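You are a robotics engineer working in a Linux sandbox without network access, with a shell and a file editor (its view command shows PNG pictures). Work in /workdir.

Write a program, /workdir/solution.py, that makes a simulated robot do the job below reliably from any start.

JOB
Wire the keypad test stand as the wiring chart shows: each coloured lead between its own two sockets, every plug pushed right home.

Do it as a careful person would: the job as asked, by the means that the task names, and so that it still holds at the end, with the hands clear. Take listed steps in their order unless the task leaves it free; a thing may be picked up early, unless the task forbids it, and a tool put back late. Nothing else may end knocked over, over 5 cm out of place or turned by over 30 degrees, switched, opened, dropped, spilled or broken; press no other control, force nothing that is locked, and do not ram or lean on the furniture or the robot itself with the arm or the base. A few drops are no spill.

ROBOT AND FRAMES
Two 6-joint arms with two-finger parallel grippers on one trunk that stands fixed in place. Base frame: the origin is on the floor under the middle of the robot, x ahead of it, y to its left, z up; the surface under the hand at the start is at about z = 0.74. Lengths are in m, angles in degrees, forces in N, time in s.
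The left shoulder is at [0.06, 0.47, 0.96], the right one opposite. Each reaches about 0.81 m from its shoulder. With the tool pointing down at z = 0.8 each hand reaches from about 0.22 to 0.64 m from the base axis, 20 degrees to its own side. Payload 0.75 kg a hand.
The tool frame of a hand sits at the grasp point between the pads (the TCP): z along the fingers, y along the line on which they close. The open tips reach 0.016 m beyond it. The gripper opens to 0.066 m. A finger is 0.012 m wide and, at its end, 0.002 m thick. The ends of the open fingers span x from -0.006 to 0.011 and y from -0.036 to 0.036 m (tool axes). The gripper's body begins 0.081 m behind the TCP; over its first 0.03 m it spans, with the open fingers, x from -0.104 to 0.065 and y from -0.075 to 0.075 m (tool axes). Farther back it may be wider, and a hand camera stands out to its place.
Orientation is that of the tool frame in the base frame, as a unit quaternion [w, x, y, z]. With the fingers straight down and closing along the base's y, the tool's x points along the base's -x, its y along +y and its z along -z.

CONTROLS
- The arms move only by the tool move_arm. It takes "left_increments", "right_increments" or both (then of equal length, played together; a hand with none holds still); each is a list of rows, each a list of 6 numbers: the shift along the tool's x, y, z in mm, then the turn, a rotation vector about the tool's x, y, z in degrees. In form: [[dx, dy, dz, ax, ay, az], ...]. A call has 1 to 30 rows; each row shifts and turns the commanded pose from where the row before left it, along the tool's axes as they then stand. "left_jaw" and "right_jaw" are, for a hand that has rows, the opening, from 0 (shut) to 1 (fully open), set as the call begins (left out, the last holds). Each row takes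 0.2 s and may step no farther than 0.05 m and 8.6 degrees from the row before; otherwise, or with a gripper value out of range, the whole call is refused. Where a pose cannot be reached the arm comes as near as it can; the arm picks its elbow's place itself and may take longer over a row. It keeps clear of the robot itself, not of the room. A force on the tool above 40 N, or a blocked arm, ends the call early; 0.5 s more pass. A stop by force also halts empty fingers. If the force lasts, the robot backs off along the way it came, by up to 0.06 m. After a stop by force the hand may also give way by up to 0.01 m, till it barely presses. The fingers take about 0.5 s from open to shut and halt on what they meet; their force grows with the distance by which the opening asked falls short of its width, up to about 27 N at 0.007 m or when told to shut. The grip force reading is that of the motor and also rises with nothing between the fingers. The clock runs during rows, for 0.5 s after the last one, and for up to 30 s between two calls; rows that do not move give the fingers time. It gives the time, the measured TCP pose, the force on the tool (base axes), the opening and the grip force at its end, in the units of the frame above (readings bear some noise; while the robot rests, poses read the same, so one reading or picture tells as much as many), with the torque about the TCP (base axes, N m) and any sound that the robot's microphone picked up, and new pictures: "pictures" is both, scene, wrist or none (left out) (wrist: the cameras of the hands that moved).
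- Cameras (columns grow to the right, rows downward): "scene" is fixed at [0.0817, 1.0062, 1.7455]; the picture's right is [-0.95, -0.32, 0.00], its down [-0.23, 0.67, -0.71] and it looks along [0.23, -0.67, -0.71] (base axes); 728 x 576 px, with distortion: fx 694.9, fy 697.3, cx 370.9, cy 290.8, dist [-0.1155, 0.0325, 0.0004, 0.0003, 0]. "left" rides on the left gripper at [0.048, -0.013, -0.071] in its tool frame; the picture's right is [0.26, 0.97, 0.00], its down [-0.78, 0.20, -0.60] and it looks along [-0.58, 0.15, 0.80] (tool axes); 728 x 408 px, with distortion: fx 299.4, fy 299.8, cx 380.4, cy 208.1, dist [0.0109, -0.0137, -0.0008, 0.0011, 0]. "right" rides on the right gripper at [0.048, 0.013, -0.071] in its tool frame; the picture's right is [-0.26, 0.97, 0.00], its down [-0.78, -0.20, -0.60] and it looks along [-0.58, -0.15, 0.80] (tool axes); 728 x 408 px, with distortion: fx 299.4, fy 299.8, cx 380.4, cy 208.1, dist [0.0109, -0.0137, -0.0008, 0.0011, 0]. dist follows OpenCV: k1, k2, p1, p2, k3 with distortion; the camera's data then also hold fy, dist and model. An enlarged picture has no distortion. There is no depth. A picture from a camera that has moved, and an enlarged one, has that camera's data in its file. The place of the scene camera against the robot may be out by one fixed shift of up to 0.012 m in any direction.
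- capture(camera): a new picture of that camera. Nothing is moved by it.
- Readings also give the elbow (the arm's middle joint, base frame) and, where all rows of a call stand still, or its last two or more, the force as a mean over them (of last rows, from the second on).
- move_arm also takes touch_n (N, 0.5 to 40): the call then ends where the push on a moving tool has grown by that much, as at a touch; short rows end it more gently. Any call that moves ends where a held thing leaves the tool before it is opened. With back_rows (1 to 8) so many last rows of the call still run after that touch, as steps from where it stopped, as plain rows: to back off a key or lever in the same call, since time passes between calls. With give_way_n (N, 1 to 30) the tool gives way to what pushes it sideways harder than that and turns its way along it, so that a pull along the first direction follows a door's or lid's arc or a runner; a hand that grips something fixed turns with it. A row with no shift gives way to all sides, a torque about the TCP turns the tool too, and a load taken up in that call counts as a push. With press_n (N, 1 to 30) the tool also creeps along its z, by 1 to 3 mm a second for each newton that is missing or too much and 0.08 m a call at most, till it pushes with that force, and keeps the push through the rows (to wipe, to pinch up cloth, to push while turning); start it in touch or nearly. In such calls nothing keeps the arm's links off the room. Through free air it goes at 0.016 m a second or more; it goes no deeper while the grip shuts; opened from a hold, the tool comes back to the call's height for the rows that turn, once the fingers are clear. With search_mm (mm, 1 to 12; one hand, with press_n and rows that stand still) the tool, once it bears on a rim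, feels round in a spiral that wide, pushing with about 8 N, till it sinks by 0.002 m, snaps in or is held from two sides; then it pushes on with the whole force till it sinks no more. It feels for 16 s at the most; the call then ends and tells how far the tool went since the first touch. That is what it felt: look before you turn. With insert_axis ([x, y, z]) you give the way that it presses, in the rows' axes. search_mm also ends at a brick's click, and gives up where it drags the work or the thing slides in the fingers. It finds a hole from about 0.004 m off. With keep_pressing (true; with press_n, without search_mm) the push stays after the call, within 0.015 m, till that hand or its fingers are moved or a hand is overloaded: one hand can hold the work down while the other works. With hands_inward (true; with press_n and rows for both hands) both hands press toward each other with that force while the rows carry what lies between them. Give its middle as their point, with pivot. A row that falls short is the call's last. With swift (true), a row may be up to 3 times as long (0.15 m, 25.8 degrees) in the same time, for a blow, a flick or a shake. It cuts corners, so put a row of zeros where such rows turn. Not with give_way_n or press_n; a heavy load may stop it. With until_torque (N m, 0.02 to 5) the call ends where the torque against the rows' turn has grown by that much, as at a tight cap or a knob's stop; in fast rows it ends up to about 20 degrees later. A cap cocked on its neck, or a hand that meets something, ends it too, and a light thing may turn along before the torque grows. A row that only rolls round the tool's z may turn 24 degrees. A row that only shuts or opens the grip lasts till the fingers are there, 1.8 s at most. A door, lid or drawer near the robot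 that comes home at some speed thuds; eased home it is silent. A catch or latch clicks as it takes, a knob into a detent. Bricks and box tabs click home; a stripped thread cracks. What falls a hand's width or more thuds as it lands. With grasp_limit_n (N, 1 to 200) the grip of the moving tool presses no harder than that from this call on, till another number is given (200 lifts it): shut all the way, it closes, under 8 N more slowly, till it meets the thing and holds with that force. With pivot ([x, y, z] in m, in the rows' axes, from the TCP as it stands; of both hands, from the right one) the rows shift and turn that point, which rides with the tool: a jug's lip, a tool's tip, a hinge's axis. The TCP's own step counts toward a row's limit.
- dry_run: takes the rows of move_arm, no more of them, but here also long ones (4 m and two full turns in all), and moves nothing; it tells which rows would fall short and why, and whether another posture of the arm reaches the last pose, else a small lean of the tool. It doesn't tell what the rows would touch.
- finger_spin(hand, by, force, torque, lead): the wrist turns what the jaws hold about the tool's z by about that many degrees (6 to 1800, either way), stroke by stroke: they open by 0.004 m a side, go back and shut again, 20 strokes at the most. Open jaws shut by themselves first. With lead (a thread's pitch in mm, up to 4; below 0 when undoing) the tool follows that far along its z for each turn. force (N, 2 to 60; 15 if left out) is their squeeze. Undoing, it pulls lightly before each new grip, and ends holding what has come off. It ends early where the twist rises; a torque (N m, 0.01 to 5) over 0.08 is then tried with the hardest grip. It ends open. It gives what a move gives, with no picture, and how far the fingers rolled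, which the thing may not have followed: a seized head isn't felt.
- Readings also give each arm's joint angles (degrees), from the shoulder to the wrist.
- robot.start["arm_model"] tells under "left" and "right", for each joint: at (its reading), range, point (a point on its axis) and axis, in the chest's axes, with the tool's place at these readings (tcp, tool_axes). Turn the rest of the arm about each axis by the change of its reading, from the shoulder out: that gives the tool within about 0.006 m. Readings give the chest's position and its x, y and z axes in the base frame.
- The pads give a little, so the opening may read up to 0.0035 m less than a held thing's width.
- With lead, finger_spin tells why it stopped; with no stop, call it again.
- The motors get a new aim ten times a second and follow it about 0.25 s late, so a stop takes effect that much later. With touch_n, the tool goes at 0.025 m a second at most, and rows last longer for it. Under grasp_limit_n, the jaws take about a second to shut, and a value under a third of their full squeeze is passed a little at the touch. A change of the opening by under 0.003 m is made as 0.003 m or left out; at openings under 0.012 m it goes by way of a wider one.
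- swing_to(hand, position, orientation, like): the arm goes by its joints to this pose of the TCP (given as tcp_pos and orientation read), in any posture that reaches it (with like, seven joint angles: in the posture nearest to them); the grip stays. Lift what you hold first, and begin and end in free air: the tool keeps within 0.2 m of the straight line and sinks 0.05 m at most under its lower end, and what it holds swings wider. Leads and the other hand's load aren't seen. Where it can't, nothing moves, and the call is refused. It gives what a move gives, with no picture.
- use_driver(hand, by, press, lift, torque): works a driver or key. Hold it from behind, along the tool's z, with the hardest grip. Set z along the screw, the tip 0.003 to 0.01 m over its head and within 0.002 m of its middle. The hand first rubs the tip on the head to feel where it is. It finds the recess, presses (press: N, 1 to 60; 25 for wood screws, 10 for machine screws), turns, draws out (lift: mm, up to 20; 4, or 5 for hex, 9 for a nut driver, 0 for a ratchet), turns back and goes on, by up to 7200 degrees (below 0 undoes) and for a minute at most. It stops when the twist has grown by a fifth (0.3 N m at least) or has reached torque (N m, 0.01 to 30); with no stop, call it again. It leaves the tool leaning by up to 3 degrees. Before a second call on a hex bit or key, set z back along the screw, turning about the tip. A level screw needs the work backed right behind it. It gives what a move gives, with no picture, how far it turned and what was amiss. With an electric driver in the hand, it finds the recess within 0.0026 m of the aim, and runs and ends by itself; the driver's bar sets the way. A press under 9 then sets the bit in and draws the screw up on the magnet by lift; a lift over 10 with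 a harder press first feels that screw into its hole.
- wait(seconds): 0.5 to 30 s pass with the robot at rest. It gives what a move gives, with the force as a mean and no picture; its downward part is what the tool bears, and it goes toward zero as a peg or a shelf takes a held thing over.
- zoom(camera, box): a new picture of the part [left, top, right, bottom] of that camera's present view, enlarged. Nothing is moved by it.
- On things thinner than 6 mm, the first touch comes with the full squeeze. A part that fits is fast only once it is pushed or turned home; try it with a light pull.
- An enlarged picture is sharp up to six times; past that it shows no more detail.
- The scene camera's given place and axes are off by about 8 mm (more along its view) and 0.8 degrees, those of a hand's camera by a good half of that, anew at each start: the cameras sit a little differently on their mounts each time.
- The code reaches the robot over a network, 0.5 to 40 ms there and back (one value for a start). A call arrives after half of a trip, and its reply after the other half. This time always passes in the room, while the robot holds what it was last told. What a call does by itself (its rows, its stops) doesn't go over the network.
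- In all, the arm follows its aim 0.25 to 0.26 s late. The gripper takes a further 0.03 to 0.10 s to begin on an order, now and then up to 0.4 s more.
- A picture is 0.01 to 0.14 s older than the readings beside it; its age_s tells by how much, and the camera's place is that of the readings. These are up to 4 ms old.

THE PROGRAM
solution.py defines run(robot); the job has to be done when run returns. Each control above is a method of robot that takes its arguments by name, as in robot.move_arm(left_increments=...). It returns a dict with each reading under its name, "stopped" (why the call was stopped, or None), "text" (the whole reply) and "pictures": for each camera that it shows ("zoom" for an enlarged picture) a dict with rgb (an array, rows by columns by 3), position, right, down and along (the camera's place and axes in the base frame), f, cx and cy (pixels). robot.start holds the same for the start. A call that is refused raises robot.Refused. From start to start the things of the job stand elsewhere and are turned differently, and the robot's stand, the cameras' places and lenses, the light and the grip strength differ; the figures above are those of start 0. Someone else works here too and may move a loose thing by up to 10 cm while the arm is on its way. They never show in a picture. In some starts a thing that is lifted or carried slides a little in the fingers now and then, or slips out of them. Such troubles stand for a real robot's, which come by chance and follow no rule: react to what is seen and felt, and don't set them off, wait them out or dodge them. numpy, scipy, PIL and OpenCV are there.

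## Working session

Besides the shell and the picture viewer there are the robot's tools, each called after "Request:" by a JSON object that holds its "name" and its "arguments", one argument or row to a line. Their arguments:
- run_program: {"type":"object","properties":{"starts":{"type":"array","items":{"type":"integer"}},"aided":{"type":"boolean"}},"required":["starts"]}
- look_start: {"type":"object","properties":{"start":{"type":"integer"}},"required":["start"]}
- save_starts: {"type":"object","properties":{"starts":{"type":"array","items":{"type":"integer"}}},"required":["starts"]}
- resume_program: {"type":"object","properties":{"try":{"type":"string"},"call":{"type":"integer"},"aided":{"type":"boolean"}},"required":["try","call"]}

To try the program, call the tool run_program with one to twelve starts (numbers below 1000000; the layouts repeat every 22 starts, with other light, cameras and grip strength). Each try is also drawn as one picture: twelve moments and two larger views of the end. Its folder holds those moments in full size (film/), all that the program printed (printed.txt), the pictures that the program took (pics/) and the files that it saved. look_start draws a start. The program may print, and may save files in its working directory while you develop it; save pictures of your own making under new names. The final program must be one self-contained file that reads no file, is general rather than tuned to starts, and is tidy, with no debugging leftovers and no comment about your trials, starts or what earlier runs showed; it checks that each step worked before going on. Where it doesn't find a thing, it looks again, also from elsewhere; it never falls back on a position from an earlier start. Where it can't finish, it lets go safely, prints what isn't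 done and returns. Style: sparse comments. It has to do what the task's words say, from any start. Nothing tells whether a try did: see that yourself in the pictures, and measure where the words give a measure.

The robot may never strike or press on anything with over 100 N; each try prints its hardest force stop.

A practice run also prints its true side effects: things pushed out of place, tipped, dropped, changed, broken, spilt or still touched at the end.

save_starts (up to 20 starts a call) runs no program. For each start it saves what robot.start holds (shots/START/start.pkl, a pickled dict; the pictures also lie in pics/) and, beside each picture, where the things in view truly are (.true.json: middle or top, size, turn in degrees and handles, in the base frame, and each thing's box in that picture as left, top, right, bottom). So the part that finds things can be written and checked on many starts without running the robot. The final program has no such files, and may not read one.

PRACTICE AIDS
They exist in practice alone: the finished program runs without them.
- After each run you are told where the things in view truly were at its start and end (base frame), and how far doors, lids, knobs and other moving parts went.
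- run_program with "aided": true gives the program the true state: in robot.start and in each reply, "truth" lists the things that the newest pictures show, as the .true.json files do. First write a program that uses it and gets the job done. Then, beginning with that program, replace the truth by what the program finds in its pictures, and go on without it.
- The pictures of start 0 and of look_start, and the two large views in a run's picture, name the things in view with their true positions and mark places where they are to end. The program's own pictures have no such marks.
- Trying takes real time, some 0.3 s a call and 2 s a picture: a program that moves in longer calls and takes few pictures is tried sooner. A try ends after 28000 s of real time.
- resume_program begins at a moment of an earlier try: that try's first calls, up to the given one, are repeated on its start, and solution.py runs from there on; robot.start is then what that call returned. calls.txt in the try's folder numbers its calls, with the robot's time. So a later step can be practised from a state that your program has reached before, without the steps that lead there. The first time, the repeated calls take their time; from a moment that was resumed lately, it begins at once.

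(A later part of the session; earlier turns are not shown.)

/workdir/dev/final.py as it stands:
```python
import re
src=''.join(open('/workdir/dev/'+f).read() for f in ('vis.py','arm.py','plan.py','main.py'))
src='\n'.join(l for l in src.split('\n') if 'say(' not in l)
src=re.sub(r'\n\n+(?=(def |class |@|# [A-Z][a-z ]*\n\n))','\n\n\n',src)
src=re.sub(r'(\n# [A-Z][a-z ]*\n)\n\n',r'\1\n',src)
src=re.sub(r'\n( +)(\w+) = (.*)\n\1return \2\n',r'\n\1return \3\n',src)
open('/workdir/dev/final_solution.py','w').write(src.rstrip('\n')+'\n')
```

```bash
cd /workdir; python dev/final.py; awk 'length>130' dev/final_solution.py | head; python -m pyflakes dev/final_solution.py; wc -l dev/final_solution.py; sed -n 1,560p dev/final_solution.py
```

```text
1668 dev/final_solution.py
"""Wires the keypad test stand as its chart shows.

Places are given in the stand's frame: the origin is on the table under the middle socket, and x points into the sockets.
A pose is (position, axes) of the tool, and a plug is (origin, axis): the front of its body and the way its pin points.
"""
from collections import Counter, namedtuple
from contextlib import suppress
from functools import cache
from itertools import combinations, product

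import cv2
import numpy as np
from scipy.ndimage import map_coordinates, maximum_filter
from scipy.optimize import approx_fprime, least_squares
from scipy.spatial.transform import Rotation

FORWARD, UP = np.array([1., 0, 0]), np.array([0, 0, 1.])

# The stand and the leads
TABLE_Z, SOCKET_Z, PITCH = 0.74, 0.035, 0.042
SOCKET_Y = np.array([0.232, 0.190, 0.148, 0.084, 0.042, 0, -0.042, -0.084, -0.148, -0.190, -0.232])
SOCKETS = np.array([[0, y, SOCKET_Z] for y in SOCKET_Y])
R_HOLE, R_DISC = 0.0026, 0.00794
STAND_BOXES = [([0, -0.254, -1], [0.12, 0.254, 0.06]), ([0.005, -0.106, -1], [0.12, 0.106, 0.072])]
CHART_BOX, RACK_BOX = ([0.16, -0.33, -1], [1, 0.3, 0.3]), ([-0.02, -2, -1], [1, -0.46, 2])
TABLE_CORNER, FREE_X, FREE_Y = np.array([-0.275, -0.435]), (-0.245, -0.08), (-0.38, 0.42)
BODY_R, BODY_L, PIN_L, CORD_R = 0.0065, 0.0331, 0.0136, 0.0023
BODY = [(0, 0.00545), (-0.001, BODY_R), (0.001 - BODY_L, BODY_R), (-BODY_L, 0.00545)]
SLEEVE = [(-BODY_L, 0.004), (-BODY_L - 0.01, 0.0028)]
HUES = {'red': (2, 13), 'yellow': (47, 13), 'green': (138, 26), 'blue': (219, 17)}
COLOURS = ['black', *HUES]
SHEEN = {'black': 0.00018, **dict.fromkeys(HUES, 0)}

# The arms
JOINTS = [0, 1, 3, 4, 5, 6]
STILL = [[0.0] * 6]
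TIP_X, TIP_Z = 0.0025, 0.016
FRICTION = np.radians([0.25, 0.5, 0.45, 0, 0.15, 0])
STIFFNESS = np.array([70, 160, 230, 50, 110, 50])
PLATFORM = np.array([0.24, 0, 0.95])

# Handling
OPENING, CARRY_Z, HOVER, DETOUR = 0.028, 0.065, 0.05, 4
FAINT, PLAIN, SURE, MAX_TRIES = 0.62, 0.75, 0.95, 20
TILTS, ROLLS = (5, 10, 15, 20, 25, 30), (0, 10, 20, 30, -10, -20)
AIMS = np.array([[0, 0, 0], [0, 0, 0], [0, 0, 0.8], [0, 0, -0.8], [0, 0.7, 0.4], [0, -0.7, 0.4]]) * 0.001
STROKES = [(5, 0, 0), (10, 0, 0), (15, 0, 0), (19, 0, -2), (21, 0, -4), (22, 0, 2), (24, 0, -6), (24, -4, 0), (24, 4, -2),
           (26, 0, -7), (26, 0, 4), (28, -3, -4), (28, 3, -4), (28, 0, 0)]

# Where to look from, and where to look: (x, y, z, yaw, tilt) and (x, y)
SOCKET_VIEWS = [(-0.15, 0.08, 0.2, 14, 30), (-0.13, 0.02, 0.15, 22, 36), (-0.2, 0.06, 0.22, 10, 38), (-0.14, 0.14, 0.16, 30, 36),
                (-0.09, 0.1, 0.22, 20, 24), (-0.14, 0.2, 0.24, 30, 30), (-0.2, 0.14, 0.2, 22, 38), (-0.14, -0.04, 0.24, 0, 32)]
SWEEP = np.array([*product([-0.08], np.arange(-0.35, 0.5, 0.12)), *product([0.04], (0.42, 0.33, -0.31)),
                  *product([-0.19], (0.3, 0.1, -0.1, -0.3))])

# First guesses for fitting a plug's outline: (direction, slide, pitch)
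LYING = ([(way, slide, 0) for way in (1, -1) for slide in (0, 0.006, -0.006, 0.012, -0.012)]
         + [(1, slide, pitch) for pitch in (-0.2, 0.15) for slide in (0, 0.005, -0.005)])
HELD = [(1, slide, pitch) for pitch in (0, 0.2, -0.2) for slide in (0, 0.006, -0.006)]
SEATED = [(1, slide, 0) for slide in (0, -0.005, 0.004, -0.009)]

Fit = namedtuple('Fit', 'count share origin axis')
Stretch = namedtuple('Stretch', 'back point axis shown')


class Failed(Exception):
    pass


# Geometry

def rotv(v):
    return Rotation.from_rotvec(v).as_matrix()


def unit(v):
    v = np.asarray(v, float)
    return v / np.linalg.norm(v, axis=-1, keepdims=True)


def turn(axis, deg):
    return Rotation.from_euler(axis, deg, degrees=True).as_matrix()


def rotation_vector(R):
    return Rotation.from_matrix(R).as_rotvec()


def frame(axis):
    side = unit(np.cross([0.01, 0.02, 1], axis))
    return np.stack([axis, side, np.cross(axis, side)], 1)


def heading(axis):
    return np.degrees(np.arctan2(axis[1], axis[0]))


def tool_axes(yaw=0, tilt=0, roll=0):
    return turn('z', yaw) @ turn('x', roll) @ turn('y', -tilt) @ np.diag([-1., 1, -1])


def backed(pose, distance):
    return pose[0] - pose[1][:, 2] * distance, pose[1]


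def shifted(pose, by):
    return pose[0] + by, pose[1]


def in_tool(pose, origin, axis):
    return pose[1].T @ (origin - pose[0]), pose[1].T @ axis


class Cam:
    def __init__(self, pic, R=None, p=None):
        self.pic, self.rgb = pic, pic['rgb']
        self.R = np.stack([pic['right'], pic['down'], pic['along']], 1) if R is None else R
        self.p = np.array(pic['position'], float) if p is None else p
        self.f = np.array([pic['f'], pic.get('fy', pic['f'])])
        self.c = np.array([pic['cx'], pic['cy']])
        self.dist = pic.get('dist')

    def at(self, R, p):
        return Cam(self.pic, R, p)

    def moved(self, x, about):
        D = rotv(x[3:6])
        return self.at(D @ self.R, about + D @ (self.p - about) + x[:3])

    def px(self, P):
        d = (np.asarray(P) - self.p) @ self.R
        z = np.maximum(d[..., 2], 1e-3)
        x, y = d[..., 0] / z, d[..., 1] / z
        if self.dist is not None:
            k1, k2, p1, p2, _ = self.dist
            r2 = np.minimum(x * x + y * y, 2.5)
            g = 1 + k1 * r2 + k2 * r2 * r2
            x, y = x * g + 2 * p1 * x * y + p2 * (r2 + 2 * x * x), y * g + p1 * (r2 + 2 * y * y) + 2 * p2 * x * y
        return np.stack([x, y], -1) * self.f + self.c

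    def ray(self, uv):
        n = (np.asarray(uv, float) - self.c) / self.f
        if self.dist is not None:
            n = cv2.undistortPoints(n.reshape(-1, 1, 2), np.eye(3), np.array(self.dist)).reshape(n.shape)
        return unit(np.concatenate([n, np.ones(n.shape[:-1] + (1,))], -1) @ self.R.T)

    def sees(self, P, margin=0):
        u = self.px(P)
        h, w = self.rgb.shape[:2]
        return (u[..., 0] > margin) & (u[..., 0] < w - 1 - margin) & (u[..., 1] > margin) & (u[..., 1] < h - 1 - margin)

    def warp(self, img, P, fill=0):
        u = self.px(P).astype(np.float32)
        return cv2.remap(img, u[..., 0], u[..., 1], cv2.INTER_LINEAR, borderValue=fill)


def sample(img, uv):
    return map_coordinates(img, [uv[..., 1], uv[..., 0]], order=1, cval=np.nan)


def brightness(rgb, blur=0.7):
    return cv2.GaussianBlur(np.log(rgb.max(2).astype(np.float32) + 12), (0, 0), blur)


def disc(width):
    return cv2.getStructuringElement(cv2.MORPH_ELLIPSE, (int(width) | 1,) * 2)


def opened(mask, width):
    return cv2.morphologyEx(mask.astype(np.uint8), cv2.MORPH_OPEN, disc(width))


def robust(e):
    return np.sign(e) * np.sqrt(np.log1p(e * e))


# Seeing the sockets and the chart

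def socket_template(res, blur, outside):
    n = int(R_DISC * 1.3 / res)
    k = (np.arange(4 * (2 * n + 1)) - (4 * n + 1.5)) * res / 4
    r = np.hypot(k[:, None], k[None])
    t = np.where(r > R_DISC + 0.0006, outside, 0.) + (abs(r - R_HOLE) < 0.0003) + (abs(r - R_DISC - 0.0003) < 0.0003)
    return cv2.GaussianBlur(cv2.resize(t.astype(np.float32), (2 * n + 1,) * 2, interpolation=cv2.INTER_AREA), (0, 0), blur / res)


def socket_score(img, res, blur, scales):
    best = np.zeros(img.shape, np.float32)
    for s in scales:
        for outside in (0.4, 1.2):
            t = socket_template(res / s, blur / s, outside)
            n = len(t) // 2
            best[n:-n, n:-n] = np.maximum(best[n:-n, n:-n], cv2.matchTemplate(img, t, cv2.TM_CCOEFF_NORMED))
    return best


def find_sockets(cam):
    res = 0.0009
    Y, Z = np.meshgrid(cam.p[1] + np.arange(0.45, -0.45, -res), np.arange(0.14, -0.08, -res))
    P = np.stack([np.full(Y.shape, -0.01), Y, Z], -1)
    img = cam.warp(brightness(cam.rgb, 0.4), P)
    score = socket_score(img, res, 0.0009, (0.76, 0.87, 1, 1.15, 1.32)) * cam.sees(P, 8)
    i, j = np.nonzero((score == maximum_filter(score, 11)) & (score > 0.55))
    k = np.argsort(-score[i, j])[:60]
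    i, j = i[k], j[k]
    pts, val = P[i, j][:, 1:], score[i, j]
    found = {}
    for a in range(len(pts)):
        for b in range(len(pts)):
            d = pts[a] - pts[b]
            if not (0.65 < d[0] / PITCH < 1.45 and abs(d[1]) < 0.35 * d[0]):
                continue
            for s in (3, 4, 5, 6):
                got = {s: a, s + 1: b}
                for t in sorted(range(11), key=lambda t: abs(t - s - 0.5))[2:]:
                    near = sorted(got, key=lambda m: abs(m - t))[:3]
                    line = np.polyfit(SOCKET_Y[near], pts[[got[m] for m in near]], 1)
                    e = np.linalg.norm((pts - (line[0] * SOCKET_Y[t] + line[1])) * [1, 1.7], axis=1)
                    if e.min() < 0.005 + 0.03 * abs(SOCKET_Y[t] - SOCKET_Y[near[0]]):
                        got[t] = int(e.argmin())
                found[tuple(sorted(got.items()))] = val[list(got.values())].sum()
    if not found:
        return {}
    return {t: cam.px(P[i[m], j[m]]) for t, m in max(found, key=found.get)}


def pose_from_sockets(cam, found):
    centres, uv = SOCKETS[list(found)], np.array(list(found.values()))
    d = cam.ray(uv)
    hit = cam.p + d * ((SOCKET_Z - cam.p[2]) / d[:, 2])[:, None]
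    cam, about = cam.at(cam.R, cam.p - (hit - centres).mean(0)), centres.mean(0)
    r = least_squares(lambda x: np.r_[(cam.moved(x, about).px(centres) - uv).ravel(), x[4] * 100], np.zeros(6), loss='soft_l1')
    return cam.moved(r.x, about), abs(r.fun).max()


def socket_shift(cam, socket, reach):
    res = 0.0004
    k = np.arange(-reach - 0.012, reach + 0.012, res)
    patch = np.stack(np.broadcast_arrays(0., k[None], k[:, None]), -1)
    score = socket_score(cam.warp(brightness(cam.rgb), SOCKETS[socket] + patch), res, res, (0.94, 1, 1.06))
    return patch[np.unravel_index(score.argmax(), score.shape)], score.max()


def ring_points(cam, centres, half, usable=None, radii=(R_HOLE, R_DISC)):
    g = brightness(cam.rgb)
    a = np.arange(48) * np.pi / 24
    out_dir = np.stack([0 * a, np.cos(a), np.sin(a)], 1)
    uv, which, ring = [], [], []
    for n, c in enumerate(centres):
        px = np.linalg.norm(c - cam.p) / cam.f[0]
        step = min(0.0001, px / 2)
        for k, r in enumerate(radii):
            t = r + np.arange(-half, half, step)
            prof = sample(g, cam.px(c + out_dir[:, None] * t[None, :, None]))
            ok = np.isfinite(prof).all(1)
            prof = np.nan_to_num(prof)
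            w = max(2, int(round((max(0.0006, 1.5 * px) if k == 0 else max(0.0002, 0.7 * px)) / step)))
            w = min(w, len(t) // 2 - 2)
            mid, lo, hi = prof[:, w:-w], prof[:, :-2 * w], prof[:, 2 * w:]
            floor = lo.min(1, keepdims=True)
            ridge, rise = mid - (lo + hi) / 2 - abs(hi - lo) / 4, np.exp(hi - floor) - np.exp(lo - floor)
            s = cv2.GaussianBlur(ridge if k == 0 else rise, (5, 1), 1)
            j = s.argmax(1)
            ok &= (s.max(1) > (0.12 if k == 0 else 0.3)) & (j > 0) & (j < s.shape[1] - 1)
            j = np.clip(j, 1, s.shape[1] - 2)
            l, m, h = (s[np.arange(48), j + d] for d in (-1, 0, 1))
            found = cam.px(c + out_dir * (t[j + w] + step * (h - l) / np.maximum(2 * (2 * m - l - h), 1e-9))[:, None])
            if usable is not None:
                ok &= sample(usable, found) > 0.5
            uv.append(found[ok])
            which += [n] * ok.sum()
            ring += [k] * ok.sum()
    return np.vstack(uv), np.array(which, int), np.array(ring, int)


def ring_radius(cam, uv, centres):
    d = cam.ray(uv)
    hit = cam.p + d * ((centres[:, 0] - cam.p[0]) / d[:, 0])[:, None]
    return np.linalg.norm(hit - centres, axis=1)


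def fit_rings(cam, views, which, about, sigma):
    x = np.zeros(6)
    for half in (0.0018, 0.0012, 0.001):
        seen = []
        for pic, usable in views:
            c = Cam(pic, cam.R, cam.p)
            ids = np.array([i for i in which if c.moved(x, about).sees(SOCKETS[i], 4)])
            if len(ids):
                uv, w, k = ring_points(c.moved(x, about), SOCKETS[ids], half, usable)
                noise = np.maximum(0.00012, 0.7 * np.linalg.norm(SOCKETS[ids[w]] - cam.p, axis=1) / c.f[0])
                seen.append((c, uv, SOCKETS[ids[w]], np.array([R_HOLE, R_DISC])[k], noise))
        if not seen:
            return None, 0

        def errors(x):
            return np.concatenate([(ring_radius(c.moved(x, about), uv, centre) - r) / noise for c, uv, centre, r, noise in seen])
        wide, scale = half / 0.001, [0.001] * 3 + [0.01] * 3
        x = least_squares(lambda x: np.r_[robust(errors(x) / wide), x / sigma], x, x_scale=scale, max_nfev=20).x
    return cam.moved(x, about), (abs(errors(x)) < 1).sum()


def chart_dots(cam):
    res = 0.0007
    Y, Z = np.meshgrid(np.arange(0.42, -0.42, -res), np.arange(0.32, 0.1, -res))
    img = cam.warp(cam.rgb, np.stack([np.full(Y.shape, 0.25), Y, Z], -1))
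    around = np.stack([np.cos(np.arange(24) * np.pi / 12), np.sin(np.arange(24) * np.pi / 12)], 1)
    dots = []
    for colour in COLOURS:
        mask = (colour_mask(img, colour, 0.001 / res) > 0.6).astype(np.uint8)
        depth = cv2.GaussianBlur(cv2.distanceTransform(mask, cv2.DIST_L2, 5), (0, 0), 1)
        for i, j in zip(*np.nonzero((depth == maximum_filter(depth, 21)) & (depth > 0.0033 / res) & (depth < 0.008 / res))):
            if np.nanmean(sample(mask.astype(np.float32), [j, i] + around * (1.3 * depth[i, j] + 5))) < 0.2:
                dots.append((Y[i, j], Z[i, j], colour))
    return sorted(dots, reverse=True)


def read_chart(cam):
    dots = chart_dots(cam)
    at = np.array([d[:2] for d in dots])
    for a, b in combinations(range(len(dots)), 2):
        along = unit(at[b] - at[a])
        row = [k for k in range(len(dots)) if abs((at[k] - at[a]) @ [along[1], -along[0]]) < 0.004]
        if sorted(dots[k][2] for k in row) != sorted(COLOURS * 2):
            continue
        for spare in range(11):
            sockets = np.delete(np.arange(11), spare)
            if abs(np.polyval(np.polyfit(SOCKET_Y[sockets], at[row, 0], 2), SOCKET_Y[sockets]) - at[row, 0]).max() < 0.0035:
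                return {int(s): dots[k][2] for s, k in zip(sockets, row)}
    return None


# Seeing the plugs

def colour_mask(rgb, colour, px_per_mm):
    if colour == 'black':
        g = brightness(rgb)
        k = int(24 * px_per_mm) | 1
        depth = cv2.morphologyEx(g, cv2.MORPH_BLACKHAT, np.ones((k, k), np.uint8))
        sat = cv2.cvtColor(cv2.GaussianBlur(rgb, (0, 0), 1), cv2.COLOR_RGB2HSV)[..., 1] / 255
        return (np.clip((depth - 0.25) / 0.3, 0, 1) * np.clip((0.55 - sat) / 0.15, 0, 1)).astype(np.float32)
    hsv = cv2.cvtColor(cv2.GaussianBlur(rgb.astype(np.float32), (0, 0), 0.6), cv2.COLOR_RGB2HSV)
    hue, width = HUES[colour]
    off = abs((hsv[..., 0] - hue + 180) % 360 - 180)
    return np.clip((width - off) / 5 + 1, 0, 1) * np.clip((hsv[..., 1] - 0.3) / 0.15, 0, 1) * (hsv[..., 2] > 22)


def foreign(rgb, colour, px_per_mm):
    masks = [colour_mask(rgb, c, px_per_mm) > 0.5 for c in HUES if c != colour]
    if colour != 'black':
        masks.append((colour_mask(rgb, 'black', px_per_mm / 3) > 0.9) & (np.ptp(cv2.blur(rgb, (3, 3)), axis=2) < 16))
    return opened(np.any(masks, 0), 2.4 * px_per_mm)


def table_grid(x0, x1, y0, y1, res=0.001, z=BODY_R):
    X, Y = np.meshgrid(np.arange(x0, x1, res), np.arange(y0, y1, res), indexing='ij')
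    return np.stack([X, Y, np.full(X.shape, z)], -1)


@cache
def plug_templates():
    k = np.arange(-36, 37) * 0.001
    out = []
    for a in np.radians(np.arange(0, 360, 5)):
        s = k[:, None] * np.cos(a) + k[None] * np.sin(a)
        w = abs(k[None] * np.cos(a) - k[:, None] * np.sin(a))
        parts = [(1.0, (abs(s) < 0.015) & (w < 0.0058)), (-0.7, (abs(s) < 0.015) & (w > 0.009) & (w < 0.012)),
                 (-0.45, (s > 0.020) & (s < 0.027) & (w < 0.006)), (0.25, (s < -0.018) & (s > -0.029) & (w < 0.0025)),
                 (-0.3, (s < -0.021) & (s > -0.029) & (w > 0.0055) & (w < 0.009))]
        out.append((a, sum(g * m / m.sum() for g, m in parts).astype(np.float32)))
    return out


def find_plugs(cam, colour, grid, usable):
    known = cam.sees(grid, 1) & (cam.warp(usable, grid) > 0.5)
    top = cam.warp(cam.rgb, grid)
    top[~known] = 0
    m = colour_mask(top, colour, 1).astype(np.float32)
    m = np.where(m > 0.1, cv2.morphologyEx(m, cv2.MORPH_CLOSE, disc(7)), m)
    crossed = cv2.dilate(foreign(top, colour, 1) * known, disc(3)) > 0
    m[crossed] = np.maximum(cv2.morphologyEx(m * ~crossed, cv2.MORPH_CLOSE, disc(17)), 0.3)[crossed]
    core = opened((m > 0.5) & known, 9)
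    m = np.pad(np.where(known, m, 0.35).astype(np.float32), 60, constant_values=0.35)
    stats = cv2.connectedComponentsWithStats(core)[2]
    found = []
    for x, y, w, h, area in stats[1:]:
        if area > 1600:
            continue
        crop = m[y + 16:y + h + 104, x + 16:x + w + 104]
        score = np.array([cv2.matchTemplate(crop, t, cv2.TM_CCORR) for _, t in plug_templates()])
        for _ in range(2):
            k, i, j = np.unravel_index(score.argmax(), score.shape)
            a, centre = plug_templates()[k][0], grid[0, 0] + np.array([y - 8 + i, x - 8 + j, 0]) * 0.001
            found.append((float(score[k, i, j]), centre, np.array([np.cos(a), np.sin(a), 0])))
            score[:, max(0, i - 11):i + 12, max(0, j - 11):j + 12] = 0
    kept = []
    for f in sorted(found, key=lambda f: -f[0]):
        if f[0] > FAINT and all(abs((f[1] - k[1]) @ k[2]) > 0.028 or abs(np.cross(f[1] - k[1], k[2])[2]) > 0.011 for k in kept):
            kept.append(f)
    return kept


def on_table(cam, usable, centre, axis):
    grey = cam.rgb.max(2)
    beside = np.array([[s, w, 0] for s in np.linspace(-0.02, 0.02, 9) for w in np.linspace(0.011, 0.035, 9)])
    bare = (grey > 0.5 * np.percentile(grey[usable > 0], 70)) & (np.ptp(cam.rgb, axis=2) < 0.25 * grey)
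    seen = np.where(usable > 0, bare, 0.5).astype(np.float32)
    sides = [sample(seen, cam.px(centre + beside * [1, side, 1] @ frame(axis).T)) for side in (1, -1)]
    return all(np.nan_to_num(side, nan=0.5).mean() > 0.36 for side in sides)


def distinct(plugs):
    kept = []
    for plug in sorted(plugs, key=lambda f: -f[0]):
        if all(np.linalg.norm(plug[1] - plug[2] * BODY_L / 2 - k[1] + k[2] * BODY_L / 2) > 0.018 for k in kept):
            kept.append(plug)
    return kept


def guesses(origin, axis, variants):
    axes, middle = frame(axis), origin - axis * BODY_L / 2
    turned = [(axes @ [way * np.cos(pitch), 0, np.sin(pitch)], slide) for way, slide, pitch in variants]
    return [(middle + axis * slide + a * BODY_L / 2, a) for a, slide in turned]


def outline(cam, origin, axes, profile, spacing):
    a = np.arange(72) * np.pi / 36
    local = np.vstack([np.stack([np.full(72, s), r * np.cos(a), r * np.sin(a)], 1) for s, r in profile])
    uv = cam.px(origin + local @ axes.T)
    hull = cv2.convexHull(uv.astype(np.float32), returnPoints=False)[:, 0]
    hull = np.r_[hull, hull[0]]
    seg = np.diff(uv[hull], axis=0)
    run = np.r_[0, np.cumsum(np.linalg.norm(seg, axis=1))]
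    at = np.arange(spacing / 2, run[-1], spacing)
    k = np.searchsorted(run, at) - 1
    w = ((at - run[k]) / (run[k + 1] - run[k]))[:, None]
    return local[hull[k]] * (1 - w) + local[hull[k + 1]] * w, unit(seg[k][:, ::-1] * [1, -1]), uv[hull[:-1]].astype(np.float32)


def silhouette(cam, origin, axis, radius, length):
    return outline(cam, origin, frame(axis), [(0, radius), (-length, radius)], 50)[2].round().astype(np.int32)


def plug_edges(cam, img, mask, usable, origin, axes, reach):
    scale = cam.f[0] / ((origin - cam.p) @ cam.R[:, 2])
    parts = [outline(cam, origin, axes, profile, max(2., scale * 0.0006)) for profile in (BODY, SLEEVE)]
    local, normal = (np.vstack(v) for v in list(zip(*parts))[:2])
    uv = cam.px(origin + local @ axes.T)
    other = [parts[1][2]] * len(parts[0][0]) + [parts[0][2]] * len(parts[1][0])
    shown = np.array([cv2.pointPolygonTest(hull, tuple(u), True) < -0.0005 * scale for hull, u in zip(other, uv)])
    shown &= sample(usable, uv) > 0.5
    half = max(2., reach * scale)
    t = np.arange(-half - 3, half + 3.01, 0.5)
    Q = uv[:, None] + normal[:, None] * t[None, :, None]
    prof, own = np.nan_to_num(np.stack([sample(img[..., c], Q) for c in range(3)], -1)), np.nan_to_num(sample(mask, Q))
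    leaving = (own[:, :-12] - own[:, 12:] > 0.25) & (sample(usable, Q[:, 6:-6]) > 0.5)
    s = np.linalg.norm(prof[:, 8:-4] - prof[:, 4:-8], axis=2) * leaving
    j, rows = (s * np.exp(-0.5 * (t[6:-6] / half) ** 2)).argmax(1), np.arange(len(s))
    ok = shown & (s[rows, j] > 9) & (j > 0) & (j < s.shape[1] - 1)
    j = np.clip(j, 1, s.shape[1] - 2)
    l, m, h = (s[rows, j + d] for d in (-1, 0, 1))
    hit = uv + normal * (t[j + 6] + np.clip(0.5 * (h - l) / np.maximum(2 * (2 * m - l - h), 1e-6), -0.5, 0.5))[:, None]
    return local[ok], normal[ok], hit[ok], scale, shown.sum()


def fit_outline(cam, img, mask, usable, colour, origin, axis, sigma):
    start, start_axes = origin, frame(axis)
    for reach in (0.004, 0.003, 0.002, 0.001, 0.0006):
        axes = frame(axis)
        local, normal, hit, scale, shown = plug_edges(cam, img, mask, usable, origin, axes, reach)
        if len(local) < 15:
            return Fit(0, 0, origin, axis)

        def pose(x):
            return origin + x[:3] * 0.001, rotv(axes[:, 1:] @ x[3:] * 0.03) @ axes

        def errors(o, A):
            return ((cam.px(o + local @ A.T) - hit) * normal).sum(1) - SHEEN[colour] * scale

        def cost(x):
            o, A = pose(x)
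            moved = np.r_[(o - start) @ start_axes, A[:, 0] @ start_axes[:, 1:]]
            return np.r_[robust(errors(o, A) / max(0.5, reach * scale / 6)), moved / sigma]
        o, A = pose(least_squares(cost, np.zeros(5), max_nfev=15).x)
        good = (abs(errors(o, A)) < max(1.2, 0.0002 * scale)).sum()
        origin, axis = o, A[:, 0]
    return Fit(good, good / shown, origin, axis)


def fit_plug(cam, colour, guesses, sigma, usable):
    scale = 0.001 * cam.f[0] / ((guesses[0][0] - cam.p) @ cam.R[:, 2])
    img = cv2.GaussianBlur(cam.rgb.astype(np.float32), (0, 0), 0.8)
    mask = -2.5 * brightness(cam.rgb) if colour == 'black' else colour_mask(cam.rgb, colour, scale)
    usable = usable * (1 - cv2.dilate(foreign(cam.rgb, colour, scale), disc(7)))
    fits = []
    for origin, axis in guesses:
        fits.append(fit_outline(cam, img, mask, usable, colour, origin, axis, sigma))
        if fits[-1].count > 60 and fits[-1].share > 0.85:
            break
    return max(fits, key=lambda f: f.count)


def plug_gap(cam, usable, origin, axis):
    gaps, a = np.arange(-0.003, 0.012, 0.0002), np.arange(60) * np.pi / 30
    free = usable.copy()
    cv2.fillConvexPoly(free, silhouette(cam, origin, axis, BODY_R + 0.0003, BODY_L), 0)
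    ring = np.stack([0 * a, np.cos(a), np.sin(a)], 1)
    inner, outer = (cam.px(origin + gaps[:, None, None] * axis + ring * (R_DISC + d)) for d in (-0.0003, 0.0003))
    g, shown = brightness(cam.rgb), sample(free, inner) > 0.5
    step = (np.clip(np.nan_to_num(sample(g, outer) - sample(g, inner)), -0.5, 0.5) * shown).sum(1) / np.maximum(shown.sum(1), 10)
    return gaps[step.argmax()], step.max()


# Seeing the cords

def lower_lead(rgb, usable, pair):
    """Where two leads cross, the lower one is cut into more pieces."""
    masks = [opened((colour_mask(rgb, c, 0.6) > 0.6) * usable, 2) for c in pair]
    pieces = []
    for mask, other in (masks, masks[::-1]):
        _, labels, stats, _ = cv2.connectedComponentsWithStats(mask)
        pieces.append(sum(k > 0 and stats[k, 4] > 60 for k in np.unique(labels[cv2.dilate(other, disc(7)) > 0])))
    return pair[np.argmax(pieces)] if pieces[0] != pieces[1] else None


def cord_mask(cam, usable, colour, near):
    scale = 0.001 * cam.f[0] / np.linalg.norm(near - cam.p)
    return cv2.GaussianBlur((colour_mask(cam.rgb, colour, scale) * usable).astype(np.float32), (0, 0), 1.3 * scale)


def trace_cord(cam, usable, colour, origin, axis):
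    """Follows a cord back from its plug, also through short hidden stretches."""
    mask, step = cord_mask(cam, usable, colour, origin), 0.005
    kink, bend = (a.reshape(-1, 1) for a in np.meshgrid(np.linspace(-0.5, 0.5, 15), np.linspace(-0.14, 0.14, 9)))
    point, angle, cord = np.r_[(origin - axis * BODY_L)[:2], CORD_R], np.arctan2(-axis[1], -axis[0]), []
    for back in BODY_L + step * np.arange(1, 39):
        angles = angle + kink + bend * np.arange(12)
        ways = np.stack([np.cos(angles), np.sin(angles), 0 * angles], -1)
        support = np.nan_to_num(sample(mask, cam.px(point + np.cumsum(ways, 1) * step / 2)))
        k = np.argmax(support @ np.linspace(0.13, 0.04, 12) - 0.35 * kink[:, 0] ** 2 - 3 * bend[:, 0] ** 2)
        point, angle = point + ways[k, :2].mean(0) * step, angles[k, 2]
        cord.append(Stretch(back, point, -ways[k, 2], support[k, 1] > 0.4))
        if len(cord) > 6 and not any(s.shown for s in cord[-7:]):
            break
    return cord


def find_cord(cam, usable, colour, origin, axis):
    """The plug's front and its cord. Where little shows behind the plug, its direction was mistaken."""
    def traced(degrees):
        along = turn('z', degrees) @ axis
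        front = origin + (along - axis) * BODY_L / 2
        cord = trace_cord(cam, usable, colour, front, along)
        return sum(s.shown for s in cord) - abs(degrees) / 30, front, cord
    best = traced(0)
    return (best if best[0] >= 10 else max(map(traced, range(-150, 181, 30)), key=lambda t: t[0]))[1:]


def last_cover(cam, cord, mask):
    """How far back from the plug another cord still lies on top of this one."""
python3.13: No module named pyflakes
```

```bash
cd /workdir; sed -n 560,1010p dev/final_solution.py
```

```text
    """How far back from the plug another cord still lies on top of this one."""
    along = np.linspace(0, 0.004, 4)[:, None]
    hidden = [s.back for s in cord if (sample(mask, cam.px(s.point + s.axis * along)) > 0.9).any()]
    return max((back for back in hidden if back < 0.165), default=0)


def centre_on_cord(cam, usable, colour, point, axis):
    mask, side, along = cord_mask(cam, usable, colour, point), frame(axis)[:, 1], axis * np.linspace(-0.008, 0.008, 9)[:, None]
    offsets = np.arange(-0.014, 0.0145, 0.001)
    support = np.array([np.nan_to_num(sample(mask, cam.px(point + side * o + along))).mean() for o in offsets])
    k = np.argmax(support - 15 * abs(offsets))
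    return point + side * offsets[k] if support[k] > 0.4 else None


def clutter(cam, usable, colour, origin, axis):
    scale = 0.001 * cam.f[0] / ((origin - cam.p) @ cam.R[:, 2])
    mask = foreign(cam.rgb, colour, scale)
    own = foreign(cam.rgb, 'red', scale) if colour == 'black' else (colour_mask(cam.rgb, colour, scale) > 0.5).astype(np.uint8)
    cv2.fillConvexPoly(own, silhouette(cam, origin, axis, BODY_R + 0.002, BODY_L + 0.03), 0)
    return np.maximum(mask, own) * usable


def covered(cam, mask, origin, axis, span, half_width, upward):
    local = np.array([[-s, w, 0] for s in np.arange(*span, 0.002) for w in np.linspace(-half_width, half_width, 15)])
    patch = origin + local @ frame(axis).T
    shares = [np.nan_to_num(sample(mask, cam.px(patch + upward * h))).mean() for h in (-0.004, 0.006, 0.014, 0.022)]
    return np.dot(shares, [1, 1, 0.8, 0.4])


def draped(cam, usable, colour, origin, axis):
    """Whether another cord lies across the front of a held plug."""
    front = np.zeros(usable.shape, np.uint8)
    cv2.fillConvexPoly(front, silhouette(cam, origin, axis, BODY_R - 0.0015, 0.02), 1)
    mask = foreign(cam.rgb, colour, 0.001 * cam.f[0] / ((origin - cam.p) @ cam.R[:, 2]))
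    return (mask * front * usable).sum() > 0.1 * (front * usable).sum()


# Moving an arm

def finger_corners(opening, side, up=0.03):
    k = up / 0.03
    c = np.array([[0.0075, 0, 0], [0.0075, 0.0016, 0], [-0.0025, 0, 0], [-0.0025, 0.0016, 0],
                  [0.0075 + 0.0059 * k, 0.0016 + 0.0136 * k, -up], [-0.0025 - 0.0103 * k, 0.0028 * k, -up],
                  [-0.0025 - 0.0103 * k, 0.0016 + 0.0136 * k, -up], [0.0075 + 0.0059 * k, 0.0028 * k, -up]])
    return (c + [0, opening / 2, TIP_Z]) * [1, side, 1]


class Arm:
    def __init__(self, robot, name, stand):
        self.robot, self.name, self.stand = robot, name, stand
        self.side = 1 if name == 'left' else -1
        m, chest = robot.start['arm_model'][name], np.array(robot.start['chest position'])
        self.q0, self.limits = np.radians(m['at'])[JOINTS], np.radians(m['range'])[JOINTS]
        self.points, self.axes = np.array(m['point'])[JOINTS] + chest, unit(np.array(m['axis'])[JOINTS])
        self.p0, self.R0 = np.array(m['tcp']) + chest, Rotation.from_matrix(np.array(m['tool_axes']).T).as_matrix()
        self.offset = np.zeros(6)
        self.slack, self.sense, self.heard = np.zeros(6), np.zeros(6), ''
        self.forget()
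        self.read(robot.start)
        self.aim = self.sent = self.q.copy()
        cam, (p, R, _) = Cam(robot.start['pictures'][name]), self.fk(self.q)
        self.mount_R, self.mount_p = Rotation.from_matrix(R.T @ cam.R).as_matrix(), R.T @ (cam.p - p)
        self.lens = robot.start['pictures'][name]
        self.nominal = self.in_hand()

    def fk(self, q):
        R, t, axes, points = np.eye(3), np.zeros(3), [], []
        for a, p, Rj in zip(self.axes, self.points, rotv(self.axes * (q - self.q0)[:, None])):
            axes.append(R @ a)
            points.append(R @ p + t)
            t, R = t + R @ (p - Rj @ p), R @ Rj
        tcp = R @ self.p0 + t
        return tcp, R @ self.R0, np.vstack([np.cross(axes, tcp - np.array(points)).T, np.transpose(axes)])

    def ik(self, p, R, q):
        weight = np.array([1, 1, 1, 0.2, 0.2, 0.2])
        for _ in range(40):
            at, axes, J = self.fk(q)
            e = np.r_[p - at, rotation_vector(R @ axes.T)] * weight
            if abs(e).max() < 2e-6:
                break
            J = J * weight[:, None]
            d = np.linalg.solve(J.T @ J + 1e-5 * np.eye(6), J.T @ e)
            q = np.clip(q + d * min(1, 0.4 / abs(d).max()), *self.limits.T)
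        return q, np.linalg.norm(e)

    def read(self, reply):
        self.reply = reply
        w, x, y, z = reply[self.name + '_orientation']
        self.q = self.ik(np.array(reply[self.name + '_tcp_pos']), Rotation.from_quat([x, y, z, w]).as_matrix(),
                         np.radians(reply[self.name + '_joint angles'])[JOINTS])[0]
        self.opening, self.force = reply[self.name + '_opening'], np.array(reply[self.name + '_contact_force'])

    def pose(self, q=None):
        p, R, _ = self.fk((self.q if q is None else q) + self.offset)
        back = turn('z', -self.stand[3])
        return back @ (p - self.stand[:3]) + self.shift, self.twist @ back @ R

    def joints(self, p, R, near=None):
        out = turn('z', self.stand[3])
        p, R = out @ (p - self.shift) + self.stand[:3], out @ self.twist.T @ R
        if near is None:
            near = np.radians([0, 20, 95, 0, 65, 0])
            near[0] = -self.side * np.arctan2(*(p - self.points[0])[1::-1])
            spin = self.fk(near)[1].T @ R
            near[5] = -self.side * np.arctan2(spin[1, 0] - spin[0, 1], spin[0, 0] + spin[1, 1])
        q, error = self.ik(p, R, near + self.offset)
        return q - self.offset, error

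    def room(self, q):
        """The gap between the hand and the platform that the arms stand on."""
        p, R, _ = self.fk(q)
        return (p - R[:, 2] * 0.07 - PLATFORM)[[0, 2]].max()

    def nearest(self, p, R, near):
        inward = unit((self.points[0] - self.stand[:3] - p) * [1, 1, 0])
        for back in np.arange(0, 0.3, 0.01):
            q, error = self.joints(p + inward * back, R, near)
            if error < 1e-3 and q[2] > np.radians(21):
                lack = 0.006 - self.room(q)
                return q if lack < 0 else self.joints(p + inward * back + (FORWARD + UP) * lack, R, q)[0]
        raise Failed('a place is out of reach')

    def stands_at(self, cam):
        self.forget()
        R, (p0, R0) = cam.R @ self.mount_R.T, self.pose()
        self.shift, self.twist = cam.p - R @ self.mount_p - p0, R @ R0.T

    def forget(self):
        self.shift, self.twist = np.zeros(3), np.eye(3)

    def camera(self, pic=None, q=None):
        p, R = self.pose(q)
        return Cam(pic or self.lens, R @ self.mount_R, p + R @ self.mount_p)

    def in_hand(self, pic=None):
        return Cam(pic or self.lens, self.mount_R, self.mount_p)

    def unhidden(self, pic, grow=2):
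        free = np.ones(pic['rgb'].shape[:2], np.uint8)
        for side in (1, -1):
            uv = self.in_hand(pic).px(finger_corners(self.opening, side, 0.07))
            cv2.fillConvexPoly(free, cv2.convexHull(np.clip(uv, -9000, 9000).round().astype(np.int32)), 0)
        return cv2.erode(free, np.ones((2 * grow + 1,) * 2, np.uint8)).astype(np.float32)

    def rows(self, goal, step):
        start, (p, R, _), (p1, R1, _) = self.aim, self.fk(self.aim), self.fk(goal)
        turning = max(np.linalg.norm(rotation_vector(R.T @ R1)), abs(goal - start).max() * 0.7)
        n = int(max(1, np.ceil(np.linalg.norm(p1 - p) / step), np.ceil(turning / 0.14)))
        shift, out = (p1 - p) / n, []
        for i in range(1, n + 1):
            after = self.fk(start + (goal - start) * i / n)[1]
            w = np.degrees(rotation_vector(R.T @ after))
            parts = int(np.linalg.norm(w) // 8.5) + 1
            for k in range(parts):
                out.append(np.r_[(R @ rotv(np.radians(w) * k / parts)).T @ shift * 1000 / parts, w / parts].tolist())
            R = after
        self.aim = goal
        return out

    def send(self, rows, jaw=None, look=False):
        for i in range(0, len(rows), 30):
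            args = {self.name + '_increments': rows[i:i + 30]}
            if jaw is not None:
                args[self.name + '_jaw'] = float(np.clip(jaw / 0.066, 0, 1))
            if look and i + 30 >= len(rows):
                args['pictures'] = 'wrist'
            try:
                self.read(self.robot.move_arm(**args))
            except self.robot.Refused as refusal:
                self.aim = self.sent
                raise Failed(refusal)
            self.heard += str(self.reply.get('heard', ''))
            if self.reply['stopped'] or 'out of reach' in self.reply['text']:
                self.aim = self.sent = self.q.copy()
                self.slack = np.zeros(6)
                raise Failed(self.reply['stopped'] or 'the arm fell short')
        self.sent = self.aim
        return self.reply.get('pictures', {}).get(self.name)

    def move(self, *poses, step=0.04, rest=0, wait=0, **options):
        rows, goal = STILL * wait, self.q
        for p, R in round_the_rack(self.pose(), poses):
            last, (p0, R0) = goal, self.pose(goal)
            close = np.linalg.norm(rotation_vector(R0.T @ R)) < 0.5 and np.linalg.norm(p0 - p) < 0.1
            goal = self.nearest(p, R, last if close else None)
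            sense = np.clip((goal - last) / 0.002, -1, 1)
            rows = rows + self.rows(goal + self.slack + sense * FRICTION, step)
        pic = self.send(rows + STILL * rest, **options)
        self.sense = sense
        change = self.aim - self.q - sense * FRICTION - self.slack
        if len(rows) > 3 and abs(self.force).max() < 9:
            if self.opening > 0.016 and np.linalg.norm(self.fk(goal)[0] - self.fk(self.q)[0]) > 0.012:
                self.aim = self.sent = self.aim - change
            elif abs(change[:3]).max() < 0.05:
                self.slack[:3] += 0.2 * change[:3]
        return pic

    def creep(self, *poses, step=0.005, rest=1, **options):
        rows, goal = [], self.q
        middle = self.aim - self.q - self.sense * FRICTION
        for p, R in poses:
            last, goal = goal, self.joints(p, R, goal)[0]
            self.sense = np.where(abs(goal - last) > 0.001, np.sign(goal - last), self.sense)
            rows += self.rows(goal + middle + self.sense * FRICTION, step)
        return self.send(rows + STILL * rest, **options)

    def shove(self, goal):
        """Aims beyond what the hand bears on. A stop only takes the load off, so it is made once more."""
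        for _ in range(2):
            try:
                return self.send(self.rows(goal, 0.045))
            except Failed as stop:
                if 'blocked' not in str(stop) or 'snap' in self.heard:
                    return

    def zoom(self, points, pad, cam=None):
        uv = (cam or self.camera()).px(np.array(points))
        width = np.clip(((np.ptp(uv, axis=0) + 2 * pad) * [1, 728 / 408]).max(), 122, 720)
        size = np.array([width, width * 408 / 728])
        corner = np.clip((uv.max(0) + uv.min(0) - size) / 2, 0, [728, 408] - size)
        return self.picture([int(round(v)) for v in (*corner, *(corner + size))])

    def picture(self, box):
        pic = self.robot.zoom(camera=self.name, box=box)['pictures']['zoom']
        cam = Cam(pic)
        R = Rotation.from_matrix(cam.R @ self.nominal.R.T).as_matrix()
        self.q = self.ik(cam.p - R @ self.nominal.p, R, self.q)[0]
        return pic

    def finger_edges(self, cam):
        uv, normal = [], []
        for side in (1, -1):
            c = finger_corners(self.opening, side, 0.024)
            for a, b, n in ((4, 1, 24), (1, 0, 2), (0, 2, 12), (2, 5, 18)):
                u = cam.px(c[a] + (c[b] - c[a]) * np.linspace(0.1, 0.9, n)[:, None])
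                uv.append(u)
                normal.append(np.tile(side * unit(u[-1] - u[0])[::-1] * [-1, 1], (n, 1)))
        return np.vstack(uv), np.vstack(normal)

    def calibrate_mount(self, pic):
        cam, g = self.in_hand(pic), brightness(pic['rgb'])
        uv, normal = self.finger_edges(cam)
        dark = cv2.GaussianBlur(cv2.morphologyEx(g, cv2.MORPH_CLOSE, np.ones((7, 7), np.uint8)), (0, 0), 2)

        def contrast(shift):
            u = self.finger_edges(cam.at(cam.R, cam.p + shift))[0]
            return np.nan_to_num(np.minimum(sample(dark, u + 7 * normal) - sample(dark, u - 7 * normal), 0.8)).mean()
        across, along = np.arange(-8, 9) * 0.0017, np.arange(-5, 6, 2) * 0.0033
        shift = max((cam.R @ offset for offset in product(across, across, along)), key=contrast)
        x = np.r_[shift, 0, 0, 0]
        for half in (16, 10, 5, 3):
            uv, normal = self.finger_edges(cam.moved(x, cam.p))
            t = np.arange(-half, half + 0.1, 0.25)
            prof = np.exp(sample(g, uv[:, None] + normal[:, None] * t[:, None]))
            rise = np.nan_to_num(prof[:, 4:] - prof[:, :-4])
            hit, ok = uv + normal * t[rise.argmax(1) + 2, None], rise.max(1) > 7

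            def errors(x):
                u, n = self.finger_edges(cam.moved(x, cam.p))
                return np.r_[((u - hit) * n).sum(1)[ok], x[3:] * 60]
            r = least_squares(errors, x, loss='cauchy', f_scale=max(0.6, half / 5), x_scale=[0.001] * 3 + [0.01] * 3)
            x = r.x
        if (abs(r.fun) < 1.2).sum() < 0.6 * len(uv):
            return False
        cam = cam.moved(x, cam.p)
        self.mount_R, self.mount_p = cam.R, cam.p
        return True


# Planning

def hand_points(opening):
    t = np.linspace(0, 1, 7)[:, None]
    edges = []
    for side in (1, -1):
        c = finger_corners(opening, side)
        base = [[x, side * (opening / 2 + 0.04), -0.06] for x in (0.02, -0.025)]
        edges += [(c[1], c[4]), (c[3], c[6]), (c[2], c[5]), (c[4], base[0]), (c[6], base[1])]
        edges += [([-0.104, side * y, -0.081], [0.065, side * y, -0.081]) for y in (0.025, 0.075)]
        edges += [([0.03, side * 0.035, -0.052], [0.07, side * 0.035, -0.075])]
    return np.vstack([np.array(a) * (1 - t) + np.array(b) * t for a, b in edges])


def plug_box(socket):
    return SOCKETS[socket] - [0.045, BODY_R, BODY_R], SOCKETS[socket] + [0, BODY_R, BODY_R]


def gap_to(boxes, P):
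    lo, hi = np.array(boxes).transpose(1, 0, 2)[:, :, None]
    return np.maximum(lo - P, P - hi).max(2).min()


def clearance(p, R, opening, plugged):
    local = hand_points(opening)
    P = p + local @ R.T
    return min(gap_to([*STAND_BOXES, CHART_BOX, RACK_BOX, *map(plug_box, plugged)], P), P[local[:, 2] < -0.02, 2].min())


def round_the_rack(start, poses):
    for (p0, R0), (p, R) in zip([start, *poses], poses):
        if np.linalg.norm(p - p0) > 0.08 and min(p0[1], p[1]) < -0.3:
            hand, spin = hand_points(0.066), rotation_vector(R @ R0.T)
            swept = [p0 + (p - p0) * k + hand @ (rotv(spin * k) @ R0).T for k in np.linspace(0.1, 0.9, 9)]
            if gap_to([RACK_BOX], np.vstack(swept)) < 0.005:
                yield np.array([min(p0[0], p[0]), max(p0[1], p[1]), max(p0[2], p[2])]), rotv(spin / 2) @ R0
        yield p, R


def free_to_use(spot):
    return FREE_X[0] < spot[0] and FREE_Y[0] < spot[1] < FREE_Y[1]


def crowding(gap):
    return np.inf if gap < 0.002 else (max(0, 0.01 - gap) / 0.005) ** 2


def strain(arm, p, R):
    q, error = arm.joints(p, R)
    shoulder, elbow, roll, bend = *np.degrees(q[[1, 2, 5]]), np.degrees(q[4]) * np.cos(q[3])
    if error > 1e-4 or shoulder > 66 or elbow < 24 or bend < 3 or np.degrees(q[4]) > 120 or abs(roll) > 165:
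        return np.inf
    posture = (max(0, shoulder - 50) / 10) ** 2 + (max(0, 45 - elbow) / 15) ** 2 + (max(0, 28 - bend) / 14) ** 2
    return posture + crowding(arm.room(q) - 0.008)


def grip_offset(tilt):
    return 0.018 if tilt > 10 else 0.02


def grip_pose(origin, axis, tilt):
    R = tool_axes(heading(axis), tilt)
    tip = origin - axis * grip_offset(tilt) + [0, 0, 0.005 * np.sin(np.radians(tilt)) - BODY_R]
    return tip - R @ [TIP_X, 0, TIP_Z], R


def pinch(point, axis, tilt):
    """The plug that would be gripped in the same pose as the cord at this point."""
    return np.r_[point[:2], BODY_R] + axis * grip_offset(tilt), axis, tilt


def nominal_hold(tilt):
    return in_tool(grip_pose(np.zeros(3), FORWARD, tilt), np.zeros(3), FORWARD)


def pick_cost(arm, origin, axis, tilt, plugged):
    pose = grip_pose(origin, axis, tilt)
    room = min(clearance(*pose, 0.022, plugged), clearance(*backed(pose, 0.025), OPENING, plugged))
    return 0.4 * strain(arm, *pose) + 0.1 * strain(arm, *backed(pose, HOVER)) + crowding(room) + ((tilt - 17) / 15) ** 2


def socket_pose(held, socket, roll, depth):
    origin, axis = held
    R = tool_axes(0, np.degrees(np.arctan2(axis[2], -axis[0])), roll)
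    R = rotv(np.cross(R @ axis, FORWARD + UP * 0.008)) @ R
    return SOCKETS[socket] + FORWARD * (depth - PIN_L) - R @ origin, R


def socket_cost(arm, held, socket, roll, plugged):
    pose = socket_pose(held, socket, roll, PIN_L)
    return crowding(clearance(*pose, 0.02, plugged - {socket}) + 0.001) + strain(arm, *pose) + (roll / 18) ** 2


def best_roll(arm, held, socket, plugged):
    best = (np.inf, 0)
    for roll in np.multiply(ROLLS, -arm.side):
        if (roll / 18) ** 2 < best[0]:
            best = min(best, (socket_cost(arm, held, socket, roll, plugged), roll))
    return best


def peephole(arm, held, socket, pose):
    """The pose near this one from which the camera sees the socket past the fingers and the plug."""
    cam, free = arm.in_hand(), arm.unhidden(arm.lens).astype(np.uint8)
    cv2.fillConvexPoly(free, silhouette(cam, *held, BODY_R, BODY_L), 0)
    offsets = np.array([[0, y, z] for y in range(-14, 15) for z in range(9)]) * 0.001
    room = sample(cv2.distanceTransform(free, cv2.DIST_L2, 5), cam.px((SOCKETS[socket] - pose[0] - offsets) @ pose[1]))
    return shifted(pose, offsets[np.argmax(np.minimum(np.nan_to_num(room), 22) - 500 * np.linalg.norm(offsets, axis=1))])


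def beside_stand(origin):
    return origin[0] > 0 and abs(origin[1]) < 0.33


def dragged(origin, socket):
    away = (origin - SOCKETS[socket]) * [1, 1, 0]
    far = np.linalg.norm(away)
    return origin if far < 0.26 else np.r_[min(away[0], -0.06), SOCKET_Y[socket] + away[1] * 0.26 / far, BODY_R]


def trail(stretch, targets, plug):
    """Where a plug gets to when its cord is drawn to each of the targets, and whether it scrapes the stand."""
    scrapes = 0
    for part in np.linspace(0, 1, 20):
        hand = stretch.point + (targets - stretch.point) * part
        plug = hand + unit(plug - hand) * np.minimum(np.linalg.norm(plug - hand, axis=1, keepdims=True), stretch.back)
        scrapes += (plug[:, 0] > -0.005) & (abs(plug[:, 1]) < 0.262)
    return plug, scrapes / 20


class Job:
    def __init__(self, robot):
        self.stand = np.array([0.5, 0.07, TABLE_Z, 0])
        self.arms = [Arm(robot, name, self.stand) for name in ('left', 'right')]
        self.out, self.blinkered, self.holding = set(self.arms), set(), None
        self.views, self.wiring, self.reaches = [], {}, {}
        self.lying, self.false, self.under, self.caught = {colour: [] for colour in COLOURS}, [], set(), set()
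        self.plugged, self.firm, self.home = set(), set(), set()
        self.attempts, self.tries, self.tows, self.troubles = Counter(), Counter(), Counter(), {}
        self.doing, self.failed, self.pinched = None, {colour: [] for colour in COLOURS}, []

    def use(self, arm):
        for other in [a for a in self.arms if a in self.out and a is not arm]:
            other.forget()
            other.move((np.array([0.28, 0.38 * other.side, 1.0]) - self.stand[:3], tool_axes()), step=0.048)
        self.out = {arm}
        return arm

    # Finding the stand, the chart and the plugs

    def refit(self):
        """Fits the stand's place and the arms' joint offsets to all views of the sockets so far."""
        def errors(x):
            self.stand[:] = x[:4]
            for arm, offset in zip(self.arms, x[4:].reshape(2, 6)):
                arm.offset = offset.copy()
            e = [[(x[2] - TABLE_Z) / 0.003, x[3] / 3], (x[4:].reshape(2, 6) / np.radians([0.5, 0.5, 0.5, 2.5, 2.5, 2.5])).ravel()]
            for arm, q, seen, angle in self.views:
                cam = arm.camera(q=q)
                e += [(cam.p - seen.p) / 0.0015, rotation_vector(cam.R @ seen.R.T) / angle]
            return np.concatenate(e)
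        for arm in self.arms:
            arm.forget()
        x = np.concatenate([self.stand] + [arm.offset for arm in self.arms])
        for _ in range(12):
            J, e = approx_fprime(x, errors, 1e-6), errors(x)
            weight = (1 + (e / 2) ** 2) ** -0.25
            step = np.linalg.lstsq(J * weight[:, None], e * weight, rcond=None)[0]
            x = x - step
            if abs(J @ step).max() < 0.05:
                break
        errors(x)

    def socket_view(self, arm, pose):
        arm.forget()
        pic = arm.move(pose, jaw=0, step=0.048, rest=2, look=True)
        found = find_sockets(arm.camera(pic))
        if len(found) < 7:
            return False
        cam, error = pose_from_sockets(arm.camera(pic), found)
        if error > 2:
```

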